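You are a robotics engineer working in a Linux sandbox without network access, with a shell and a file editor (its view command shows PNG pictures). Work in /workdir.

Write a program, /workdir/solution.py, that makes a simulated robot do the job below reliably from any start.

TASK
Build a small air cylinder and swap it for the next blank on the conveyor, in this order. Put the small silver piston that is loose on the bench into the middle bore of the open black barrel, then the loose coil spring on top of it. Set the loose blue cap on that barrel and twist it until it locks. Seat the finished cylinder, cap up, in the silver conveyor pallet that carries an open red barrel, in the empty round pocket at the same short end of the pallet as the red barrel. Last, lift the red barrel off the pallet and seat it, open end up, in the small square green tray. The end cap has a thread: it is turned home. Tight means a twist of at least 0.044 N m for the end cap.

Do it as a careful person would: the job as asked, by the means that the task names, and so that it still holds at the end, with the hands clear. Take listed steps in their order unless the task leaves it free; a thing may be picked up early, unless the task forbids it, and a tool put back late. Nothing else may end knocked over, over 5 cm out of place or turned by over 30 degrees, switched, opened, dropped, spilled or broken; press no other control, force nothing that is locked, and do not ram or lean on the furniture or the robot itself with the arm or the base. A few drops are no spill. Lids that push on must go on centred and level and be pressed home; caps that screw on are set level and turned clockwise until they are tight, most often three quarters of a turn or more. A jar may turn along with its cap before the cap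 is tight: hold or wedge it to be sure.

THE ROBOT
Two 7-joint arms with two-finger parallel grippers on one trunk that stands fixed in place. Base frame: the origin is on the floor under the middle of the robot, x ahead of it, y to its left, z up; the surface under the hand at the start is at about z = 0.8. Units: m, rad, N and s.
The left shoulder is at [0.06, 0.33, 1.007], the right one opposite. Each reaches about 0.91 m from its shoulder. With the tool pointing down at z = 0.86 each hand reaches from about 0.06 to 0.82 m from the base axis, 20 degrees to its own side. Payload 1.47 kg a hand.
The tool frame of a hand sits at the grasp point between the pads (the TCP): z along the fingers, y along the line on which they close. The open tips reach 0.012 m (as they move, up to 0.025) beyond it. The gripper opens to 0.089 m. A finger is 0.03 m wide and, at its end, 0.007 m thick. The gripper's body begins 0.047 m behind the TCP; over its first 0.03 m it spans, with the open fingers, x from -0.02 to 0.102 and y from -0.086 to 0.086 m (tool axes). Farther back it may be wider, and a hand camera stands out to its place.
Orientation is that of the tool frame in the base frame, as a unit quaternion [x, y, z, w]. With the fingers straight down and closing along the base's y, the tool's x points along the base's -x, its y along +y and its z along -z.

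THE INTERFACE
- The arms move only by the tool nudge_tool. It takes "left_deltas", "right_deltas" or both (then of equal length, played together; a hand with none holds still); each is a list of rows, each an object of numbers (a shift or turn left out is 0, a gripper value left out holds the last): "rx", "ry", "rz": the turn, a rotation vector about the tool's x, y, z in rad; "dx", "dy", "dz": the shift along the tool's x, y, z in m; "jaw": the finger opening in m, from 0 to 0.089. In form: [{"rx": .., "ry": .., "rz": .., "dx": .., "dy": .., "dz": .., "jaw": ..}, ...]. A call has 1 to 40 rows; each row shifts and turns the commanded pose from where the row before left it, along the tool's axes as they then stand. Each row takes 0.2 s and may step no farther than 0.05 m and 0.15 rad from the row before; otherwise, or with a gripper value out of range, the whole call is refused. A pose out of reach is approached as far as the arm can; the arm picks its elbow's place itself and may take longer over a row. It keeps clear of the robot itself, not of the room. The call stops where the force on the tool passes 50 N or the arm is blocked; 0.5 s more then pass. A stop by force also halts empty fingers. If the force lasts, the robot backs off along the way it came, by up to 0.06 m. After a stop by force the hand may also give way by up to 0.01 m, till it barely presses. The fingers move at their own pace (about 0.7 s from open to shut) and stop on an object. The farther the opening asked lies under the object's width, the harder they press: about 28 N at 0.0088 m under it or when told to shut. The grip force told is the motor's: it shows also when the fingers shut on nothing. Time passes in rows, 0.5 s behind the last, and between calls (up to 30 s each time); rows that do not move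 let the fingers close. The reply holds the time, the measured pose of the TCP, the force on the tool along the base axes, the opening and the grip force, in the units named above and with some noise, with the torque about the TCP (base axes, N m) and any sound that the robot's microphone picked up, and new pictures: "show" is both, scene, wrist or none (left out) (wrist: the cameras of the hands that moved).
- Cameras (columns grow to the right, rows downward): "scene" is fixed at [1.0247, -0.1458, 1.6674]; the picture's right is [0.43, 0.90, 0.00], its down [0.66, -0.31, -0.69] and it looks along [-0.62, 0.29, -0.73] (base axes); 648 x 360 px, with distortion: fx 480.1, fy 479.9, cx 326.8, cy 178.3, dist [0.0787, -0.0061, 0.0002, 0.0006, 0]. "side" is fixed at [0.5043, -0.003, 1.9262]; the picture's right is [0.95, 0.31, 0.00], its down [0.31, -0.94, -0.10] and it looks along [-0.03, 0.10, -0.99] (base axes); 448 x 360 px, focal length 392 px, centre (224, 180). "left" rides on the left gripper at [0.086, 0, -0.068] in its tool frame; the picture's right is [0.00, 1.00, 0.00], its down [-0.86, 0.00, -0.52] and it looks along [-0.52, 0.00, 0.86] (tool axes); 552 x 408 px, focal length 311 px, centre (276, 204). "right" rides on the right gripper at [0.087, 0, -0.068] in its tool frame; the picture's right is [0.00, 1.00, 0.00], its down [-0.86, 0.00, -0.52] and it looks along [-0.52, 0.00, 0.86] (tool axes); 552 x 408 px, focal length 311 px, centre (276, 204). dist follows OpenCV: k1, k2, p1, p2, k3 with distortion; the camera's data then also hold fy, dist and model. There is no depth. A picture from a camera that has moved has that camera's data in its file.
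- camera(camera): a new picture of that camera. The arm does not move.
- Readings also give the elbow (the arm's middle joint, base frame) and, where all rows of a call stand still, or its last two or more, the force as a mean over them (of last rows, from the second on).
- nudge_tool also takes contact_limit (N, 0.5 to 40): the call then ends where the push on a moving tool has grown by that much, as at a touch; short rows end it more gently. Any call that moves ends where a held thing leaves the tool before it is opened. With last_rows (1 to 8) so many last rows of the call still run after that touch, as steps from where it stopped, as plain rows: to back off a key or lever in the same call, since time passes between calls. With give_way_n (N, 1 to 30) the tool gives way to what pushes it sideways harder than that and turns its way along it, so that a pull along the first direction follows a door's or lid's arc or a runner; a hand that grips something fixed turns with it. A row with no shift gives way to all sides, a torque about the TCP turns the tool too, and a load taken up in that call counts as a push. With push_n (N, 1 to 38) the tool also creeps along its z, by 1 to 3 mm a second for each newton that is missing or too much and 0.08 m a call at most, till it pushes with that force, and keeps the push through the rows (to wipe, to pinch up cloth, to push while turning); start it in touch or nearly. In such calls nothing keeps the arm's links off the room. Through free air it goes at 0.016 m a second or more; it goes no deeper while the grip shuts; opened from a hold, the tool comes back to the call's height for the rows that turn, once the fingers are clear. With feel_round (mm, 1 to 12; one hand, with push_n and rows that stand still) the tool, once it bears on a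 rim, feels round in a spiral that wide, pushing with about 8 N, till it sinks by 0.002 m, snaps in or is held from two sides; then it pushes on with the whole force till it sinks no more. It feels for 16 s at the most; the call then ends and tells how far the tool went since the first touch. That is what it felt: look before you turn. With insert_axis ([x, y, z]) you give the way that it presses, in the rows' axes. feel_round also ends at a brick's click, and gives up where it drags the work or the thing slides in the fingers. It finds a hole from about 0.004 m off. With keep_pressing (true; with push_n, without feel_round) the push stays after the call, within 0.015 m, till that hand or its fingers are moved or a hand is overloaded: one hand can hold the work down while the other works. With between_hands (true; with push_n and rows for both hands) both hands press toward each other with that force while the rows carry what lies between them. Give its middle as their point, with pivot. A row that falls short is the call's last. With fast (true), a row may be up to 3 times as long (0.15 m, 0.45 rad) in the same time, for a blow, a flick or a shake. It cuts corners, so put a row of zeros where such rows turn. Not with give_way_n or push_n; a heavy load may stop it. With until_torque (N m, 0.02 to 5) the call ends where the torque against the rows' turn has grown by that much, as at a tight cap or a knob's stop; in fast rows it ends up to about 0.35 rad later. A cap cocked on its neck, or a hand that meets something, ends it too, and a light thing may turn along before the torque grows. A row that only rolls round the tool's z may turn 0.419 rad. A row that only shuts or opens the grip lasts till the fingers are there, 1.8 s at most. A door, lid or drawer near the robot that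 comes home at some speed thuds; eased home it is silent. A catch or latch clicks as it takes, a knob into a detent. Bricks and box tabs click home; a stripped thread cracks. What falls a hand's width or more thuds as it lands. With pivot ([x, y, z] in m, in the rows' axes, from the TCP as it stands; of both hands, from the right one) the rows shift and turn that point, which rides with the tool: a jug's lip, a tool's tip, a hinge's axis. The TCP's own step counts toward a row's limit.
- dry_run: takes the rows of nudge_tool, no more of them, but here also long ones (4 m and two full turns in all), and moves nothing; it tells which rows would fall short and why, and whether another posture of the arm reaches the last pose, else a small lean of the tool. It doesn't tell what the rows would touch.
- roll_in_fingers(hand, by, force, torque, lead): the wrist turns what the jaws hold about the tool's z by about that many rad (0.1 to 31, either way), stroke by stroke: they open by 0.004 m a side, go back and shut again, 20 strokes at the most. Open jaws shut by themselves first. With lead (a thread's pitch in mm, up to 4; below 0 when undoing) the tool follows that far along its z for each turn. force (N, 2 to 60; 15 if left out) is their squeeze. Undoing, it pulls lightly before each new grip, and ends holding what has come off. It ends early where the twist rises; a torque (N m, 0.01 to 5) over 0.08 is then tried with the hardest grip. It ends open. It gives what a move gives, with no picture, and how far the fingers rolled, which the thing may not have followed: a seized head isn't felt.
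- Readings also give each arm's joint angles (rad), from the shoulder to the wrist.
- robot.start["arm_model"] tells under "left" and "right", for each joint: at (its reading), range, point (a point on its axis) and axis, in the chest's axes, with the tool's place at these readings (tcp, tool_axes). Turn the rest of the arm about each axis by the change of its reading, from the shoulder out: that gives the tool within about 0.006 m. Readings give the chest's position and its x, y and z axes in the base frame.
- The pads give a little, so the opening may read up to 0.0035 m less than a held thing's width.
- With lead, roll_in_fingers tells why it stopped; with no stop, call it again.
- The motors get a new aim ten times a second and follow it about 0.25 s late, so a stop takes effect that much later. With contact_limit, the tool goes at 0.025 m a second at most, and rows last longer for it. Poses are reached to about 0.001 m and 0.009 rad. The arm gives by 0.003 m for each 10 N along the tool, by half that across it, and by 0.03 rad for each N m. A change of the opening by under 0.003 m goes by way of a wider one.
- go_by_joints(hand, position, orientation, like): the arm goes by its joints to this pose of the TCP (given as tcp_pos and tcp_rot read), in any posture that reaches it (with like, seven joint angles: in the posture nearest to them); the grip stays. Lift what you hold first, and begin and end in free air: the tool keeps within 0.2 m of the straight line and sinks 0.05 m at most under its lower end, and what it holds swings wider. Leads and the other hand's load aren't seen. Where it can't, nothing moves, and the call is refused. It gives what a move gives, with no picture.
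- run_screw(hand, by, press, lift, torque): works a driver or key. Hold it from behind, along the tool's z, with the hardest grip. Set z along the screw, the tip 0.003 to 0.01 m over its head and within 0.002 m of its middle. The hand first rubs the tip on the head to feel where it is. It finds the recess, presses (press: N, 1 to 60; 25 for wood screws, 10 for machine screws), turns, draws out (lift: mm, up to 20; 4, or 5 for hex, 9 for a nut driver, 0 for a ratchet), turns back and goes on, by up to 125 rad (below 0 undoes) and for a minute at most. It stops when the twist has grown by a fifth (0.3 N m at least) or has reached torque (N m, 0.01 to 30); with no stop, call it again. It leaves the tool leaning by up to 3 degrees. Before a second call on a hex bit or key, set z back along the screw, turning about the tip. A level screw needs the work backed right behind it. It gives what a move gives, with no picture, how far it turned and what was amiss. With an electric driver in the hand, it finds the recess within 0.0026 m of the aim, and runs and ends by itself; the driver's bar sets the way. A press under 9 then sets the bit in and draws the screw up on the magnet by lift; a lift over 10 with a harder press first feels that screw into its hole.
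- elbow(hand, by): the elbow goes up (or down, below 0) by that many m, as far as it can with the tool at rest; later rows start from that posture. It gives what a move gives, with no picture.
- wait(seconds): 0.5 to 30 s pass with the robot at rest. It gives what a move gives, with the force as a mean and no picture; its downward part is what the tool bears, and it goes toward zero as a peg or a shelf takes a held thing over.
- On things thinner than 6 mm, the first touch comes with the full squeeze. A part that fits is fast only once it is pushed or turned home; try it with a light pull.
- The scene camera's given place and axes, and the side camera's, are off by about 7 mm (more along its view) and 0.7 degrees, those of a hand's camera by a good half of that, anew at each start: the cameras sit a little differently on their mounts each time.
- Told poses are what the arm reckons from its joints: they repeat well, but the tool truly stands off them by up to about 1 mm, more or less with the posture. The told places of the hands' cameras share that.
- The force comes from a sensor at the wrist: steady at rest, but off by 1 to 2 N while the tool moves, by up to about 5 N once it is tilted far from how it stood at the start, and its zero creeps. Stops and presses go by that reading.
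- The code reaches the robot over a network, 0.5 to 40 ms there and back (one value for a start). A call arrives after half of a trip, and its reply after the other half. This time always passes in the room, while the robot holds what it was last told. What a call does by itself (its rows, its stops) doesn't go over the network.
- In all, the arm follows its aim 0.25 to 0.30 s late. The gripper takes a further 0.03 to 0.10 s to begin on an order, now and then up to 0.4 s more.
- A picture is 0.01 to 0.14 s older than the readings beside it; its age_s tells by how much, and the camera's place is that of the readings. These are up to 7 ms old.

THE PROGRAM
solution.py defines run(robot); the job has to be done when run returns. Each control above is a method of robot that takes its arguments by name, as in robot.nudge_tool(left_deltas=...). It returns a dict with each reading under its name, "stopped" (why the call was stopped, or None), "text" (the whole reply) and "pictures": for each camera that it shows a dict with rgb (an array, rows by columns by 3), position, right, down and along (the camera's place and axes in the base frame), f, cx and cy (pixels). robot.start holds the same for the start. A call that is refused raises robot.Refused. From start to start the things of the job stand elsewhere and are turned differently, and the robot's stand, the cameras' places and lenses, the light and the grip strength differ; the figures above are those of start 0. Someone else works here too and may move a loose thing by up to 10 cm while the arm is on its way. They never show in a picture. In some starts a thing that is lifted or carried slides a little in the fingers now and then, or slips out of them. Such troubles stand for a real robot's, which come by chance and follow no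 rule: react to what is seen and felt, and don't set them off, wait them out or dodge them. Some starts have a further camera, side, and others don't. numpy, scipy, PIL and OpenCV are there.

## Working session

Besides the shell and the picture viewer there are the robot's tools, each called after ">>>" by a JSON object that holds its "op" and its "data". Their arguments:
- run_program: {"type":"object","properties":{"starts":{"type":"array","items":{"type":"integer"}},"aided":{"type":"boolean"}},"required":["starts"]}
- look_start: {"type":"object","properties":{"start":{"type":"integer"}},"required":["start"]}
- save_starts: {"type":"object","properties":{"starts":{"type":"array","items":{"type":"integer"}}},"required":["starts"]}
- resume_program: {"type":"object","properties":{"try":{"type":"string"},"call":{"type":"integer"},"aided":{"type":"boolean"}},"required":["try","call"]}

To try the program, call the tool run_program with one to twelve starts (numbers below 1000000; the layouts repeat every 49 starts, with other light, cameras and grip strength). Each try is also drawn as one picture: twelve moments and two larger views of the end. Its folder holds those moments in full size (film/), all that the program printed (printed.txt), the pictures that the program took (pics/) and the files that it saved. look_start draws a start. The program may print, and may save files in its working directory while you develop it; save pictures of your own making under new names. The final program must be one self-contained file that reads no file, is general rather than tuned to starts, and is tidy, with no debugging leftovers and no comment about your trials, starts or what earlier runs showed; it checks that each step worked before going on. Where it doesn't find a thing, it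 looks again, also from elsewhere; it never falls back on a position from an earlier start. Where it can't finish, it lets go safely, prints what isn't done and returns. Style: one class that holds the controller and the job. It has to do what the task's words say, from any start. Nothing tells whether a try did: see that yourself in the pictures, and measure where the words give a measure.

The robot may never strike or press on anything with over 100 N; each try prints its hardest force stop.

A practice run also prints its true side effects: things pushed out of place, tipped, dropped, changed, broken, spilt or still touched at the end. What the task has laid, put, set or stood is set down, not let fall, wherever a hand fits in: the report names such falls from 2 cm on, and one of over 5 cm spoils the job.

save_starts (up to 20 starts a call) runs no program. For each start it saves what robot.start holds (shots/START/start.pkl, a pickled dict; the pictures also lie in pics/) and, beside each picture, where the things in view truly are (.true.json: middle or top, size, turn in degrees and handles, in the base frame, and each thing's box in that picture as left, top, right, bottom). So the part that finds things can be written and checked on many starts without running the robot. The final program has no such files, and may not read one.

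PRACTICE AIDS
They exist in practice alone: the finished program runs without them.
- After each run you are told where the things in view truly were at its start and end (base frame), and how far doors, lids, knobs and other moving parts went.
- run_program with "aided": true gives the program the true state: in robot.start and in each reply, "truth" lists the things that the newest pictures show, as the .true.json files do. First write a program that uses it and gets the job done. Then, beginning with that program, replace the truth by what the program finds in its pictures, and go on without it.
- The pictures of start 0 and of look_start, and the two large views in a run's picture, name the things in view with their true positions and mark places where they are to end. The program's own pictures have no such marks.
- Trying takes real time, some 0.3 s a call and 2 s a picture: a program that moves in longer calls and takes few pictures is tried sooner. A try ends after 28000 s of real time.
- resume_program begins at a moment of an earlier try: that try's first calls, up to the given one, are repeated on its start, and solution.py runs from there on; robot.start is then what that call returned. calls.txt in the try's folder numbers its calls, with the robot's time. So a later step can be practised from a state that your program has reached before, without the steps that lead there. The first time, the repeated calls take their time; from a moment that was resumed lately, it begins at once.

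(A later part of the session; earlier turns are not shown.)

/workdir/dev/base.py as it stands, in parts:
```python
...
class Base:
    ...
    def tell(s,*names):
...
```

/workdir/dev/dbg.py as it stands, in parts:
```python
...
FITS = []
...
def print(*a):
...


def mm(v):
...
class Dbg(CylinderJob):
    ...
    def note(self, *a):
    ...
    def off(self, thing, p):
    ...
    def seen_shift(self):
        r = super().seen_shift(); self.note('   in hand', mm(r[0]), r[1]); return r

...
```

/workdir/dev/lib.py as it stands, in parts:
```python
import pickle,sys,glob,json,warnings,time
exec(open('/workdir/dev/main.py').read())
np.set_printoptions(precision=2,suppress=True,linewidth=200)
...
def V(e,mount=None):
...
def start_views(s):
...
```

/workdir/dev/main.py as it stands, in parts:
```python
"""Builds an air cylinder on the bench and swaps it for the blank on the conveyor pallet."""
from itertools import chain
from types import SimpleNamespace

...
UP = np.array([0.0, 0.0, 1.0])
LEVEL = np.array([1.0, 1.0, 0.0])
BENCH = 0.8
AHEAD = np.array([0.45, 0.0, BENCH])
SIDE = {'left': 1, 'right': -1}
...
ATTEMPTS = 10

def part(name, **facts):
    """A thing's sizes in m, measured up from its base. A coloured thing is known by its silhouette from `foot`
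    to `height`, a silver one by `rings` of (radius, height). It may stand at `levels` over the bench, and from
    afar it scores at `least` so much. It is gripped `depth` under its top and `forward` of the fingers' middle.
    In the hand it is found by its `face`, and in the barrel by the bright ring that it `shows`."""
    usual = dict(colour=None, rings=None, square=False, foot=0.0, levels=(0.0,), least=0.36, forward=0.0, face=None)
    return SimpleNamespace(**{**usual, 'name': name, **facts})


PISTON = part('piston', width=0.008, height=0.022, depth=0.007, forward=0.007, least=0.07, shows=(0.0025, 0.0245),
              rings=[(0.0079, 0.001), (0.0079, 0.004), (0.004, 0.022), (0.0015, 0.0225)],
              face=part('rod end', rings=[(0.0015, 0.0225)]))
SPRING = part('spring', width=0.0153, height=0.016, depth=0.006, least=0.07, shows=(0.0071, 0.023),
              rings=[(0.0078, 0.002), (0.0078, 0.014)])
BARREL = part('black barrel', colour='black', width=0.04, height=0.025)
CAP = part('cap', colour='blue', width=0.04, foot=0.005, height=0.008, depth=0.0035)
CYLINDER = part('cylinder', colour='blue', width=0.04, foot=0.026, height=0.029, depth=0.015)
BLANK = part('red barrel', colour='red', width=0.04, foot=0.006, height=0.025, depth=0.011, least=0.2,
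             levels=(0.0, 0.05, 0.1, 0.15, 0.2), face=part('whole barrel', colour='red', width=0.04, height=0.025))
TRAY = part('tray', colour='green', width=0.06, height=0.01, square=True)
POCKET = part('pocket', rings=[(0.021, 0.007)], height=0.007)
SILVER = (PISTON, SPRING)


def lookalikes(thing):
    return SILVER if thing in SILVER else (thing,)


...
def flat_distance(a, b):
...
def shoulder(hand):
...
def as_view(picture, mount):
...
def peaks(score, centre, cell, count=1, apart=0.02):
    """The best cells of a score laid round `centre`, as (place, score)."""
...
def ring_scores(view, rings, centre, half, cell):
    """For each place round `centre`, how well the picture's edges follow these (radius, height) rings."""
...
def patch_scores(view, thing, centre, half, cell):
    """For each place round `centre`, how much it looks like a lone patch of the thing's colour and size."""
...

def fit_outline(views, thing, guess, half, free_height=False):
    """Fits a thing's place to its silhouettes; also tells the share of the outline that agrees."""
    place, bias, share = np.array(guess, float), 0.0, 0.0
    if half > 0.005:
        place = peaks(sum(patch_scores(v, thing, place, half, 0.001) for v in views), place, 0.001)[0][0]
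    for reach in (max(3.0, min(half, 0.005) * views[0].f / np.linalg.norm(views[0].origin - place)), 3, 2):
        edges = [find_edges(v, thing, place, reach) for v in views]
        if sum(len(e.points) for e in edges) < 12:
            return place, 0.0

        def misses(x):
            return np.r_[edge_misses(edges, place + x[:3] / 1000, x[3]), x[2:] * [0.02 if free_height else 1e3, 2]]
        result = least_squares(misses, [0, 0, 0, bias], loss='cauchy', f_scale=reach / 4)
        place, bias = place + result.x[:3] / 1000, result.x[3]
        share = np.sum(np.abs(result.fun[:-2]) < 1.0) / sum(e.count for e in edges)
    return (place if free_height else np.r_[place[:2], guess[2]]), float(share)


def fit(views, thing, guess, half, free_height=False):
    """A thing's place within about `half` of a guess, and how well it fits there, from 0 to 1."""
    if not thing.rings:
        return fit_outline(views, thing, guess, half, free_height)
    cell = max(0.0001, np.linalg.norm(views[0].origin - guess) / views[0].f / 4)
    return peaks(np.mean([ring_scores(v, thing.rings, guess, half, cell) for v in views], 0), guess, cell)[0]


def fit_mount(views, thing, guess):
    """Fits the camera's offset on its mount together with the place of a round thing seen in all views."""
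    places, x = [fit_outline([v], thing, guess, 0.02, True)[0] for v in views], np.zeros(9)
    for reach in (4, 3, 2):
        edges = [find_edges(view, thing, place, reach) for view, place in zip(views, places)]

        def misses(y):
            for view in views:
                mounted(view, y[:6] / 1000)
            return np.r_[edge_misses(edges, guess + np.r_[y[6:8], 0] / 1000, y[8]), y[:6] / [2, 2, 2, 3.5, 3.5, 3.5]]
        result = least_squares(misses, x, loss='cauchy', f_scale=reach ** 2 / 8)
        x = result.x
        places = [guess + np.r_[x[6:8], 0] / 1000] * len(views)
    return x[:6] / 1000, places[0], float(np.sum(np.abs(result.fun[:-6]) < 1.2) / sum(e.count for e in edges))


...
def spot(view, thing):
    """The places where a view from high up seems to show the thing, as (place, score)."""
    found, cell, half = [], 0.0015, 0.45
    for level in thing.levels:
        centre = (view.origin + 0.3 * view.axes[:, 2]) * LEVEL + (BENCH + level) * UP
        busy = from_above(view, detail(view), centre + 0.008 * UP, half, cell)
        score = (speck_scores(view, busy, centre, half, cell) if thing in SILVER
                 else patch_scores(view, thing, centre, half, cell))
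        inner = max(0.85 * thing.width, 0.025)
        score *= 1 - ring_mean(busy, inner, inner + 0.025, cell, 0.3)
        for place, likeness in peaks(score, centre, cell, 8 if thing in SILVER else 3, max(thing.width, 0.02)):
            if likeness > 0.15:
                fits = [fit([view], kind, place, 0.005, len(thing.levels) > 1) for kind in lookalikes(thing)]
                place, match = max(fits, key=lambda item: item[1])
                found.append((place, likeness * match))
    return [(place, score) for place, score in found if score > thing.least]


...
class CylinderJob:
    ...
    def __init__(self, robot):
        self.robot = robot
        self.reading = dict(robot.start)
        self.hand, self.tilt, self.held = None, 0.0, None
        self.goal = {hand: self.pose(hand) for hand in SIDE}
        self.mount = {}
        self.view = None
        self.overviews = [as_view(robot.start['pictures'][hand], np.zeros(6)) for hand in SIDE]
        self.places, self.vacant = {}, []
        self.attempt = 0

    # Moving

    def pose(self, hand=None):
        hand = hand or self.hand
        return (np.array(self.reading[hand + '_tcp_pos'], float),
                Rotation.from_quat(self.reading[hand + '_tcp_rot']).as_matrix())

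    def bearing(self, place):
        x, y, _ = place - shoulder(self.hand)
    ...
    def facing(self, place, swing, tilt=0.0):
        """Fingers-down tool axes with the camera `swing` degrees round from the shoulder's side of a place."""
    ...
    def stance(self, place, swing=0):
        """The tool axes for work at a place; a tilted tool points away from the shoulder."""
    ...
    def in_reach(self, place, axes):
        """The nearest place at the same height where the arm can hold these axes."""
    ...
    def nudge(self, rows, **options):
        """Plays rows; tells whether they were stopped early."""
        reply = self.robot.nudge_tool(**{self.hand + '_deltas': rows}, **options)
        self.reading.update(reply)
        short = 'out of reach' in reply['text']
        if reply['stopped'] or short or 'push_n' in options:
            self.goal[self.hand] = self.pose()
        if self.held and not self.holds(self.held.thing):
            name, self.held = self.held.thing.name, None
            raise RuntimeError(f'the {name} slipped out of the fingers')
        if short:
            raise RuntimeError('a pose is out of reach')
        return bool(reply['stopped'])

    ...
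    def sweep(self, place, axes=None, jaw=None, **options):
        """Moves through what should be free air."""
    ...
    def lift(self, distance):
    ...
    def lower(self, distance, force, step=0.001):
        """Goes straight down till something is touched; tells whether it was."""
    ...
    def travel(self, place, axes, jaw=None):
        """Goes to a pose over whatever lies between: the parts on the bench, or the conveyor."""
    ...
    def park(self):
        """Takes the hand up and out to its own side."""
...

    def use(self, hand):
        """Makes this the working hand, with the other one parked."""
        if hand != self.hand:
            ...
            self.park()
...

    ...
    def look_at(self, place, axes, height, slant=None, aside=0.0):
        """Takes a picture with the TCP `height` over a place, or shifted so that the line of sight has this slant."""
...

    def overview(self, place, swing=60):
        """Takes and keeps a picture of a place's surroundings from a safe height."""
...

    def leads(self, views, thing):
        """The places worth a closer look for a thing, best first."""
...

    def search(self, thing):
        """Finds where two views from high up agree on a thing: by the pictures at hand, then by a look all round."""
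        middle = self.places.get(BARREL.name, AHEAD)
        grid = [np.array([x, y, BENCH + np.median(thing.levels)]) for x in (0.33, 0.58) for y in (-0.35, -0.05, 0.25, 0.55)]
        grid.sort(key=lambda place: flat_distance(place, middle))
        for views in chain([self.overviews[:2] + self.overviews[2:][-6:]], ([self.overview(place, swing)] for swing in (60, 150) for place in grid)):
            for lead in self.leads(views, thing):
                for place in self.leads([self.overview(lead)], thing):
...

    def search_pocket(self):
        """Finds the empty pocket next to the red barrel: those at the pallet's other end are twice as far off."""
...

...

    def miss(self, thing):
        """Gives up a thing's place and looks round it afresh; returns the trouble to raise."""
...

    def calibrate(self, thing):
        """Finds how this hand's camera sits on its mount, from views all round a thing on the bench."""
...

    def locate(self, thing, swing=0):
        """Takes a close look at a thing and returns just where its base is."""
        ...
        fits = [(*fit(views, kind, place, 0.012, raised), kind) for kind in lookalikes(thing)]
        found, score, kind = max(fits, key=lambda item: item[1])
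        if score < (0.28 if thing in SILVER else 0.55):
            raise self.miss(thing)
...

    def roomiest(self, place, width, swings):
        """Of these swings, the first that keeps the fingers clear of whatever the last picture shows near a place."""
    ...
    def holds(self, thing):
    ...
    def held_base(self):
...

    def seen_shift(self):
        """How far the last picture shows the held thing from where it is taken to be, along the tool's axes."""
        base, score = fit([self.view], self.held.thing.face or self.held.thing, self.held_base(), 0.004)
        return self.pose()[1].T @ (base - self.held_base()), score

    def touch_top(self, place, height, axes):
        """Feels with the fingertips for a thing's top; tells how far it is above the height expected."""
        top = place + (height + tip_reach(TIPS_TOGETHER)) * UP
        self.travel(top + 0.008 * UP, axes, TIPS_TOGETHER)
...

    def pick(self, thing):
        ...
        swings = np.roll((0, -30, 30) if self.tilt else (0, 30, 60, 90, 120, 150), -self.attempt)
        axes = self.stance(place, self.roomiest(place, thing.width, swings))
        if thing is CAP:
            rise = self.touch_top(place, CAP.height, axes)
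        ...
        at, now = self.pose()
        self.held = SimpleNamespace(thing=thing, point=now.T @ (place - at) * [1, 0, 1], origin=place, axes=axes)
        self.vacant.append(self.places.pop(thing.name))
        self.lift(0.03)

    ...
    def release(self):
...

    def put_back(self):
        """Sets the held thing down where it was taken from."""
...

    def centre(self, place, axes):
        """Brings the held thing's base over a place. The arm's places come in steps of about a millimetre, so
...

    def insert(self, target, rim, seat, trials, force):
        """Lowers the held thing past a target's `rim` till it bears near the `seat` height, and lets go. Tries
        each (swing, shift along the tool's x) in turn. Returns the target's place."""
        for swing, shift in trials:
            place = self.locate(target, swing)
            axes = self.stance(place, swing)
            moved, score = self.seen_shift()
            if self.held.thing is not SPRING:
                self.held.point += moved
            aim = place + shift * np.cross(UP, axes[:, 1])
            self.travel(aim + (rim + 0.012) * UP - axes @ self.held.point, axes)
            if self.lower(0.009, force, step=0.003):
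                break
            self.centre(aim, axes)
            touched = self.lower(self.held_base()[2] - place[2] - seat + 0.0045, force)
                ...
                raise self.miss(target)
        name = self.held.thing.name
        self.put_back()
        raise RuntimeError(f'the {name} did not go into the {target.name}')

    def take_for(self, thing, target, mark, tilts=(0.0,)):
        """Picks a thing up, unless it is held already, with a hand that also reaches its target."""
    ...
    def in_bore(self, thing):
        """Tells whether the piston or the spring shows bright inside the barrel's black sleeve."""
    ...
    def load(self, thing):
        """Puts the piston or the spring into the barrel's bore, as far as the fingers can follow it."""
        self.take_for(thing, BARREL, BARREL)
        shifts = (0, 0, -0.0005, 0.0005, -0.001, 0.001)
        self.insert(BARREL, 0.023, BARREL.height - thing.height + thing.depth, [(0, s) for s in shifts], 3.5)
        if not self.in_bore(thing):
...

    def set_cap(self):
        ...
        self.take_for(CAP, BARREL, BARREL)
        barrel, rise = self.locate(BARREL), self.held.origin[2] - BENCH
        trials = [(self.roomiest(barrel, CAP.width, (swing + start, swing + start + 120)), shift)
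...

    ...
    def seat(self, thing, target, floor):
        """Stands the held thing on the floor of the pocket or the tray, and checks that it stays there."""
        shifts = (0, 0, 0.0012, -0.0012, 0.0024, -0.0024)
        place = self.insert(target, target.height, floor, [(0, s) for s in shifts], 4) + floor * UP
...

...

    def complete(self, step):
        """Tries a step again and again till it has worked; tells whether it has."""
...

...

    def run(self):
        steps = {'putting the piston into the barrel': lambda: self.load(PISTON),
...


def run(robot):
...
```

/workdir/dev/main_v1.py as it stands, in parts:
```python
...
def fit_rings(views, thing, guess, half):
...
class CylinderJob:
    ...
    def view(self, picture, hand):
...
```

View /workdir/pics/z.png

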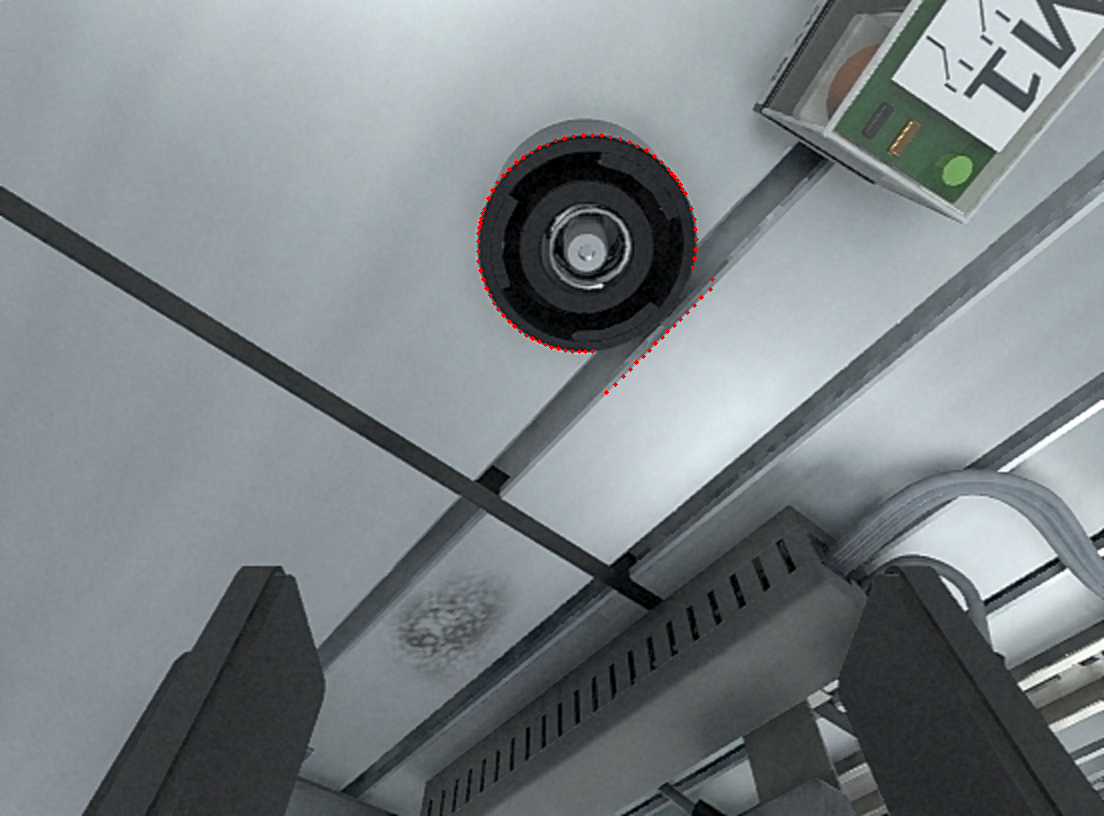

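```bash
cd /workdir && cp dev/main.py dev/main_v2.py && cat > dev/edit.py <<'E'
import sys
def edit(pairs, path='/workdir/dev/main.py'):
    s=open(path).read()
    for a,b in pairs:
        if isinstance(a,tuple):
            assert s.count(a[0])==1,(s.count(a[0]),a[0]); i=s.index(a[0]); j=s.index(a[1],i+1); s=s[:i]+b+s[j:]
        else:
            assert s.count(a)==1,(s.count(a),a); s=s.replace(a,b)
    open(path,'w').write(s)
E
cat > dev/t.py <<'E'
from edit import edit
edit([
('from itertools import chain\n','from contextlib import suppress\n'),
(('def part(name','def lookalikes'),'''def part(name, **facts):
    """A thing's sizes in m, measured up from its base. A coloured thing is known by its silhouette from `foot`
    to `height`, a silver one by `rings` of (radius, height). It may stand at `levels` over the bench. From afar
    it scores at `least` so much, from near about `usual`. It is gripped `depth` under its top and `forward` of
    the fingers' middle. In the hand it is found by its `face`, and in the barrel by the ring that it `shows`."""
    plain = dict(colour=None, rings=None, square=False, foot=0.0, levels=(0.0,), least=0.36, usual=1.0,
                 forward=0.0, face=None)
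    return SimpleNamespace(**{**plain, 'name': name, **facts})


PISTON = part('piston', width=0.008, height=0.022, depth=0.007, forward=0.007, least=0.07, usual=0.39,
              rings=[(0.0079, 0.001), (0.0079, 0.004), (0.004, 0.022), (0.0015, 0.0225)], shows=(0.0025, 0.0245),
              face=part('rod end', rings=[(0.0015, 0.0225)]))
SPRING = part('spring', width=0.0153, height=0.016, depth=0.006, least=0.07, usual=0.46,
              rings=[(0.0078, 0.002), (0.0078, 0.014)], shows=(0.0071, 0.023))
BARREL = part('black barrel', colour='black', width=0.04, height=0.025)
CAP = part('cap', colour='blue', width=0.04, foot=0.005, height=0.008, depth=0.0035)
CYLINDER = part('cylinder', colour='blue', width=0.04, foot=0.026, height=0.029, depth=0.015)
BLANK = part('red barrel', colour='red', width=0.04, foot=0.006, height=0.025, depth=0.011, least=0.2,
             levels=(0.125, 0.165, 0.205), face=part('whole barrel', colour='red', width=0.04, height=0.025))
TRAY = part('tray', colour='green', width=0.06, height=0.01, square=True)
POCKET = part('pocket', rings=[(0.021, 0.007)], height=0.007)
SILVER = (PISTON, SPRING)


'''),
(('def fit_outline','    for reach in (max'),'''def fit_outline(views, thing, guess, half, free_height):
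    """Fits a thing's place to its silhouettes; also tells the share of the outline that agrees."""
    place, bias, share = np.array(guess, float), 0.0, 0.0
'''),
(('def fit(views','def fit_mount'),'''def fit_rings(views, rings, guess, half):
    cell = max(half / 100, np.linalg.norm(views[0].origin - guess) / views[0].f / 4)
    return peaks(np.mean([ring_scores(view, rings, guess, half, cell) for view in views], 0), guess, cell)[0]


def fit(views, thing, guess, half, free_height=False):
    """A thing's place within about `half` of a guess, and how well it fits there, from 0 to 1."""
    if thing.rings:
        return fit_rings(views, thing.rings, guess, half)
    starts = [guess]
    if half > 0.005:
        starts.append(peaks(sum(patch_scores(view, thing, guess, half, 0.001) for view in views), guess, 0.001)[0][0])
        starts.append(fit_rings(views, [(thing.width / 2, thing.height)], guess, half)[0])
    return max((fit_outline(views, thing, start, half, free_height) for start in starts), key=lambda item: item[1])


'''),
("places, x = [fit_outline([v], thing, guess, 0.02, True)[0] for v in views], np.zeros(9)","places, x = [fit([view], thing, guess, 0.02, True)[0] for view in views], np.zeros(9)"),
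('''                found.append((place, likeness * match))
    return [(place, score) for place, score in found if score > thing.least]
''','''                if likeness * match > thing.least and abs(place[2] - centre[2]) < 0.03:
                    found.append(SimpleNamespace(place=place, score=likeness * match, view=view))
    return found
'''),
('"""The places where a view from high up seems to show the thing, as (place, score)."""','"""The places where a view from high up seems to show the thing."""'),
(('        self.hand, self.tilt, self.held = None','    # Moving'),'''        self.hand, self.tilt, self.strained = None, 0.0, False
        self.goal = {hand: self.pose(hand) for hand in SIDE}
        self.held, self.depot = None, None
        self.mount, self.view, self.overviews = {}, None, []
        self.places, self.last_seen, self.vacant = {}, {}, []
        self.attempt = 0
        for hand in SIDE:
            self.keep(as_view(robot.start['pictures'][hand], np.zeros(6)), 150)

'''),
('''        short = 'out of reach' in reply['text']
        if reply['stopped'] or short or''','''        self.strained = 'out of reach' in reply['text']
        if reply['stopped'] or self.strained or'''),
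("        if short:\n","        if self.strained:\n"),
('''    def use(self, hand):''','''    def unwind(self):
        """Takes an arm that ran out of reach up and, by its joints, back to the posture that it started in."""
        (at, axes), first = self.pose(), self.robot.start
        with suppress(RuntimeError):
            self.sweep(self.in_reach(np.r_[at[:2], max(at[2], BENCH + 0.3)], axes))
        if self.pose()[0][2] > BENCH + 0.25:
            self.reading.update(self.robot.go_by_joints(
                hand=self.hand, position=first[self.hand + '_tcp_pos'], orientation=first[self.hand + '_tcp_rot'],
                like=first[self.hand + '_joint angles']))
            self.goal[self.hand] = self.pose()

    def use(self, hand):'''),
(('    def overview(self','    def search_pocket'),'''    def keep(self, view, swing):
        view.swing, view.time = swing, self.reading['time_s']
        self.overviews.append(view)
        return view

    def overview(self, place, swing=60):
        """Takes and keeps a picture of a place's surroundings from a safe height."""
        if not self.held and (not self.hand or flat_distance(place, shoulder(self.hand)) > 0.72):
            self.use(min(SIDE, key=lambda hand: flat_distance(place, shoulder(hand))))
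        height = min(0.27, BENCH + 0.38 - place[2])
        return self.keep(self.look_at(place, self.facing(place, swing), height, slant=0.4), swing)

    def is_open(self, lead):
        """Tells whether a lead is in the work space, is no other thing's place and hasn't proved empty."""
        taken = [place for name, place in self.places.items() if name != POCKET.name]
        empty = [time for place, time in self.vacant if flat_distance(lead.place, place) < 0.015]
        return (lead.place[0] > 0.15 and min(flat_distance(lead.place, shoulder(hand)) for hand in SIDE) < 0.85
                and all(flat_distance(lead.place, place) > 0.015 for place in taken)
                and len(empty) < 2 and all(time < lead.view.time for time in empty))

    def search(self, thing):
        """Finds a place on which two views from high up agree: by the pictures at hand, then by a look all round."""
        middle = self.last_seen.get(thing.name, self.places.get(BARREL.name, AHEAD))
        level = BENCH + np.median(thing.levels)
        grid = sorted((np.array([x, y, level]) for x in (0.35, 0.55) for y in (-0.3, 0.0, 0.25, 0.5)),
                      key=lambda place: flat_distance(place, middle))
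        leads = [lead for view in self.overviews[:2] + self.overviews[2:][-5:] for lead in spot(view, thing)]
        for lookout in [(place, swing) for swing in (60, 150) for place in grid]:
            for _ in range(3):
                lead = max(filter(self.is_open, leads), default=None,
                           key=lambda item: item.score / (1 + (flat_distance(item.place, middle) / 0.3) ** 2))
                if not lead:
                    break
                fresh = spot(self.overview(lead.place, 210 - lead.view.swing), thing)
                for other in sorted(fresh, key=lambda item: -item.score):
                    if np.linalg.norm(other.place - lead.place) < (0.06 if level > BENCH else 0.018):
                        return other.place
                self.vacant.append((lead.place, self.reading['time_s']))
                leads += fresh
            leads += spot(self.overview(*lookout), thing)
        self.vacant, self.overviews = [], self.overviews[:2]
        raise RuntimeError(f'the {thing.name} is nowhere to be seen')

'''),
(('    def miss(self','    def calibrate'),'''    def forget(self, thing):
        self.last_seen[thing.name] = self.places.pop(thing.name)
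        self.vacant.append((self.last_seen[thing.name], self.reading['time_s']))

    def miss(self, thing):
        """Gives up a thing's place and looks round it afresh; returns the trouble to raise."""
        self.forget(thing)
        self.overview(self.last_seen[thing.name])
        return RuntimeError(f'the {thing.name} is not where it was seen')

'''),
('''        found, score, kind = max(fits, key=lambda item: item[1])
        if score < (0.28 if thing in SILVER else 0.55):''','''        found, score, kind = max(fits, key=lambda item: item[1] / item[2].usual)
        if score < 0.52 * kind.usual:'''),
(('    def seen_shift','    def touch_top'),'''    def seen_shift(self):
        """How far the last picture shows the held thing from where it is taken to be, along the tool's axes.
        The fingers hide too much of the spring to tell."""
        thing = self.held.thing
        base, score = fit([self.view], thing.face or thing, self.held_base(), 0.005)
        return self.pose()[1].T @ (base - self.held_base()) * (score > 0.3 and thing is not SPRING)

'''),
('''        axes = self.stance(place, self.roomiest(place, thing.width, swings))
''','''        swing = self.roomiest(place, thing.width, swings)
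        axes = self.stance(place, swing)
'''),
('''        self.held = SimpleNamespace(thing=thing, point=now.T @ (place - at) * [1, 0, 1], origin=place, axes=axes)
        self.vacant.append(self.places.pop(thing.name))
''','''        self.held = SimpleNamespace(thing=thing, point=now.T @ (place - at) * [1, 0, 1], level=place[2])
        if place[2] < BENCH + 0.003:
            self.depot = (place * LEVEL + BENCH * UP, swing)
        self.forget(thing)
'''),
(('    def put_back','    def centre'),'''    def put_down(self):
        """Sets the held thing down on the spot of the bench that was cleared last."""
        place, axes = self.depot[0], self.stance(*self.depot)
        self.travel(place + 0.015 * UP - axes @ self.held.point, axes)
        self.lower(0.022, 3)
        self.places[self.held.thing.name] = np.r_[self.held_base()[:2], BENCH]
        self.release()

'''),
(('    def insert(self','            self.travel(aim + '),'''    def insert(self, target, rim, seat, trials, force):
        """Lowers the held thing past a target's `rim` till it bears near the `seat` height, lets go and returns
        the target's place. Tries each (swing, shift) in turn; a shift is a complex number in the tool's x and y.
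        A thing that has slid in the fingers, or doesn't go in, is set down to be gripped anew."""
        trouble = f'the {self.held.thing.name} did not go into the {target.name}'
        for swing, shift in trials:
            place = self.locate(target, swing)
            axes, moved = self.stance(place, swing), self.seen_shift()
            if np.linalg.norm(moved) > 0.0022 and self.attempt < ATTEMPTS - 3:
                trouble = f'the {self.held.thing.name} slid in the fingers'
                break
            self.held.point += moved
            aim = place + shift.real * np.cross(UP, axes[:, 1]) + shift.imag * axes[:, 1]
'''),
('''        name = self.held.thing.name
        self.put_back()
        raise RuntimeError(f'the {name} did not go into the {target.name}')
''','''        self.put_down()
        raise RuntimeError(trouble)
'''),
('''        self.take_for(thing, BARREL, BARREL)
        shifts = (0, 0, -0.0005, 0.0005, -0.001, 0.001)
''','''        if self.offered is thing and not self.held and self.in_bore(thing):
            return
        self.take_for(thing, BARREL, BARREL)
        self.offered, shifts = thing, 0.0006 * np.array([0, 0, -1, 1, 1j, -1j, -2, 2])
'''),
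("        self.held, self.depot = None, None\n","        self.held, self.depot, self.offered = None, None, None\n"),
("self.held.origin[2] - BENCH","self.held.level - BENCH"),
("shifts = (0, 0, 0.0012, -0.0012, 0.0024, -0.0024)","shifts = 0.0012 * np.array([0, -0.5 - 0.8j, -0.5 + 0.8j, 1, -1, 0.5 + 0.8j, 0.5 - 0.8j, 2, -2])"),
(('    def complete(self','    def run(self'),'''    def recover(self):
        """Eases the hand off whatever it met. After repeated trouble it also sets down what it holds."""
        self.goal[self.hand] = self.pose()
        if self.strained:
            self.unwind()
        elif self.pose()[0][2] < BENCH + 0.22:
            self.lift(0.02)
        if self.held and self.attempt % 3 == 0:
            self.put_down()

    def complete(self, step):
        """Tries a step again and again till it has worked; tells whether it has."""
        for self.attempt in range(ATTEMPTS):
            try:
                if self.attempt and self.hand:
                    self.recover()
                step()
                return True
            except (RuntimeError, self.robot.Refused) as trouble:
                print(f'Trouble: {trouble}.')
        return False

    def withdraw(self):
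        """Sets down whatever is still held and takes the hand clear."""
        if self.held:
            self.put_down()
        if self.hand:
            self.park()

'''),
])
edit([
(('    def leads(self','    def locate'),'''    def search(self, thing):
        p = super().search(thing); self.note('   found', thing.name, p, *self.off(thing, p)); return p

    def overview(self, place, swing=60):
        self.note('   overview of', place, swing); return super().overview(place, swing)

'''),
("r = super().seen_shift(); self.note('   in hand', mm(r[0]), r[1]); return r","r = super().seen_shift(); self.note('   in hand', mm(r), FITS[-1][1]); return r"),
],'/workdir/dev/dbg.py')
E
cd dev && python t.py && cd .. && cat dev/main.py dev/dbg.py > solution.py && cat > dev/t.py <<'E'
exec(open('/workdir/dev/lib.py').read())
L=load('019_start4'); v=V(L[20]); g=np.array([0.4976,-0.182,0.8])
for o in ((0,0),(8,0),(0,8),(-8,-8),(6,-6)):
    t=time.time(); q,s=fit([v],BARREL,g+np.r_[o,0]/1000,0.012); print((q-g)*1000,s,time.time()-t)
for s in range(0,49):
    vs,T=start_views(s); r=T['wide-bore barrel']-[0,0,0.0125]
    print(s,[(round(l.score,2),((l.place-r)*1000).round().tolist()) for v in vs for l in spot(v,BLANK)])
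E
python dev/t.py | cut -c1-200
```

```text
[-0.17  0.44  0.  ] 0.8214285714285714 0.14071083068847656
[-0.17  0.44  0.  ] 0.8214285714285714 0.17029237747192383
[-0.18  0.44  0.  ] 0.8214285714285714 0.17778539657592773
[-0.17  0.44  0.  ] 0.8214285714285714 0.14197325706481934
[-0.18  0.44  0.  ] 0.8214285714285714 0.1356821060180664
0 [(np.float32(0.39), [11.0, -1.0, 3.0]), (np.float32(0.27), [16.0, 17.0, -12.0])]
1 [(np.float32(0.34), [12.0, 3.0, -11.0]), (np.float32(0.36), [12.0, 3.0, -11.0])]
2 [(np.float32(0.36), [12.0, 5.0, -9.0]), (np.float32(0.29), [10.0, 11.0, -14.0]), (np.float32(0.28), [9.0, 11.0, -13.0])]
3 [(np.float32(0.32), [6.0, -0.0, -5.0])]
4 [(np.float32(0.42), [13.0, -1.0, -7.0])]
5 [(np.float32(0.32), [10.0, 8.0, -16.0]), (np.float32(0.36), [10.0, 8.0, -16.0])]
6 []
7 [(np.float32(0.33), [26.0, 2.0, -11.0]), (np.float32(0.36), [25.0, 2.0, -11.0])]
8 [(np.float32(0.3), [11.0, -1.0, -13.0]), (np.float32(0.31), [11.0, -1.0, -14.0])]
9 [(np.float32(0.36), [10.0, 5.0, -2.0]), (np.float32(0.42), [8.0, 6.0, -6.0])]
10 [(np.float32(0.32), [12.0, 6.0, -15.0]), (np.float32(0.33), [12.0, 6.0, -15.0]), (np.float32(0.34), [15.0, 10.0, -5.0])]
11 [(np.float32(0.36), [19.0, 7.0, -8.0])]
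12 [(np.float32(0.24), [106.0, 5.0, -53.0]), (np.float32(0.39), [7.0, -3.0, 1.0])]
13 [(np.float32(0.36), [15.0, 5.0, -21.0]), (np.float32(0.39), [15.0, 5.0, -21.0]), (np.float32(0.4), [10.0, 5.0, 5.0]), (np.float32(0.37), [20.0, 13.0, -1.0])]
14 [(np.float32(0.34), [18.0, 3.0, -12.0]), (np.float32(0.36), [17.0, 3.0, -12.0]), (np.float32(0.21), [14.0, 9.0, -7.0])]
15 [(np.float32(0.22), [63.0, 7.0, -35.0]), (np.float32(0.4), [18.0, -3.0, -11.0])]
16 [(np.float32(0.53), [-1.0, 6.0, 1.0])]
17 [(np.float32(0.35), [2.0, 6.0, -4.0])]
18 [(np.float32(0.33), [18.0, -2.0, -2.0]), (np.float32(0.27), [42.0, 16.0, -29.0]), (np.float32(0.29), [41.0, 15.0, -28.0])]
19 [(np.float32(0.4), [13.0, 11.0, -9.0]), (np.float32(0.2), [34.0, 20.0, -23.0])]
20 [(np.float32(0.35), [13.0, -0.0, -3.0]), (np.float32(0.21), [-135.0, -847.0, -57.0]), (np.float32(0.34), [15.0, 9.0, 0.0])]
21 []
22 [(np.float32(0.29), [17.0, 4.0, -13.0]), (np.float32(0.34), [17.0, 4.0, -14.0]), (np.float32(0.31), [8.0, 12.0, -8.0])]
23 [(np.float32(0.35), [14.0, -0.0, 1.0])]
24 [(np.float32(0.34), [10.0, 3.0, -11.0]), (np.float32(0.35), [10.0, 3.0, -11.0]), (np.float32(0.26), [30.0, 21.0, -19.0])]
25 [(np.float32(0.4), [-0.0, 2.0, -4.0])]
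26 [(np.float32(0.29), [23.0, 5.0, -18.0]), (np.float32(0.33), [23.0, 5.0, -18.0]), (np.float32(0.28), [7.0, 10.0, 0.0])]
27 [(np.float32(0.41), [12.0, -1.0, -15.0]), (np.float32(0.46), [12.0, -1.0, -15.0])]
28 [(np.float32(0.37), [3.0, -3.0, 4.0]), (np.float32(0.31), [57.0, 43.0, -37.0]), (np.float32(0.21), [29.0, 22.0, -18.0]), (np.float32(0.31), [10.0, 7.0, -7.0])]
29 [(np.float32(0.27), [7.0, -1.0, -1.0])]
30 [(np.float32(0.39), [20.0, 7.0, -11.0]), (np.float32(0.41), [19.0, 6.0, -10.0])]
31 [(np.float32(0.35), [10.0, 8.0, 0.0])]
32 [(np.float32(0.35), [6.0, -4.0, 5.0])]
33 [(np.float32(0.38), [18.0, 3.0, -6.0]), (np.float32(0.3), [18.0, 7.0, -15.0]), (np.float32(0.31), [18.0, 6.0, -14.0])]
34 [(np.float32(0.34), [21.0, 0.0, -18.0])]
35 [(np.float32(0.53), [7.0, 2.0, -12.0]), (np.float32(0.56), [7.0, 2.0, -12.0])]
36 [(np.float32(0.31), [16.0, 5.0, -8.0]), (np.float32(0.37), [21.0, 21.0, -11.0]), (np.float32(0.44), [20.0, 20.0, -10.0])]
37 [(np.float32(0.35), [22.0, 7.0, -8.0])]
38 [(np.float32(0.39), [6.0, -0.0, -3.0]), (np.float32(0.36), [15.0, 4.0, -4.0])]
39 [(np.float32(0.3), [14.0, 5.0, -7.0])]
40 [(np.float32(0.36), [16.0, -3.0, -15.0]), (np.float32(0.39), [16.0, -3.0, -15.0])]
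41 [(np.float32(0.34), [26.0, 9.0, -18.0]), (np.float32(0.36), [27.0, 9.0, -18.0]), (np.float32(0.27), [14.0, 14.0, -14.0]), (np.float32(0.34), [13.0, 13.0, -13.0])]
42 [(np.float32(0.37), [19.0, 0.0, -21.0]), (np.float32(0.39), [19.0, 0.0, -21.0]), (np.float32(0.34), [25.0, 13.0, -19.0]), (np.float32(0.39), [25.0, 13.0, -19.0])]
43 [(np.float32(0.35), [13.0, 5.0, 1.0]), (np.float32(0.3), [-40.0, -26.0, 27.0])]
44 [(np.float32(0.37), [11.0, 5.0, -5.0])]
45 [(np.float32(0.51), [-0.0, -4.0, -10.0]), (np.float32(0.52), [-0.0, -4.0, -10.0])]
46 [(np.float32(0.38), [24.0, -2.0, -16.0]), (np.float32(0.42), [23.0, -2.0, -15.0])]
47 [(np.float32(0.37), [10.0, -2.0, 1.0]), (np.float32(0.29), [15.0, 12.0, -13.0]), (np.float32(0.4), [15.0, 11.0, -13.0])]
48 [(np.float32(0.38), [16.0, -2.0, -14.0]), (np.float32(0.42), [16.0, -2.0, -14.0]), (np.float32(0.33), [15.0, 15.0, -1.0])]
```

```bash
cd /workdir && sed -i 's/levels=(0.125, 0.165, 0.205)/levels=(0.145, 0.185)/' dev/main.py && cat dev/main.py dev/dbg.py > solution.py && cat > dev/t.py <<'E'
exec(open('/workdir/dev/lib.py').read())
for s in range(0,49):
    vs,T=start_views(s); r=T['wide-bore barrel']-[0,0,0.0125]
    o=sorted([(round(float(l.score),2),int(np.linalg.norm(l.place-r)*1000)) for v in vs for l in spot(v,BLANK)])[::-1]
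    print(s,o[:1],[x for x in o if x[1]>60],end='; ')
E
python dev/t.py
```

```text
0 [(0.4, 11)] []; 1 [(0.35, 16)] []; 2 [(0.36, 15)] []; 3 [(0.33, 7)] []; 4 [(0.43, 14)] []; 5 [(0.35, 20)] []; 6 [] []; 7 [(0.36, 27)] []; 8 [(0.31, 17)] []; 9 [(0.44, 12)] []; 10 [(0.36, 18)] []; 11 [(0.36, 22)] []; 12 [(0.4, 7)] []; 13 [(0.42, 13)] []; 14 [(0.36, 22)] []; 15 [(0.39, 21)] []; 16 [(0.53, 5)] []; 17 [(0.35, 7)] []; 18 [(0.35, 17)] []; 19 [(0.4, 18)] []; 20 [(0.39, 17)] []; 21 [] []; 22 [(0.32, 22)] []; 23 [(0.36, 13)] []; 24 [(0.35, 15)] []; 25 [(0.41, 4)] []; 26 [(0.34, 30)] []; 27 [(0.46, 56)] []; 28 [(0.37, 5)] []; 29 [(0.28, 6)] []; 30 [(0.41, 23)] []; 31 [(0.37, 12)] []; 32 [(0.36, 8)] []; 33 [(0.4, 18)] []; 34 [(0.33, 26)] []; 35 [(0.55, 13)] []; 36 [(0.41, 31)] []; 37 [(0.36, 22)] []; 38 [(0.41, 7)] []; 39 [(0.3, 15)] []; 40 [(0.38, 21)] []; 41 [(0.36, 35)] []; 42 [(0.39, 34)] []; 43 [(0.36, 14)] []; 44 [(0.38, 12)] []; 45 [(0.53, 10)] []; 46 [(0.4, 27)] []; 47 [(0.38, 10)] []; 48 [(0.41, 21)] []; 
```

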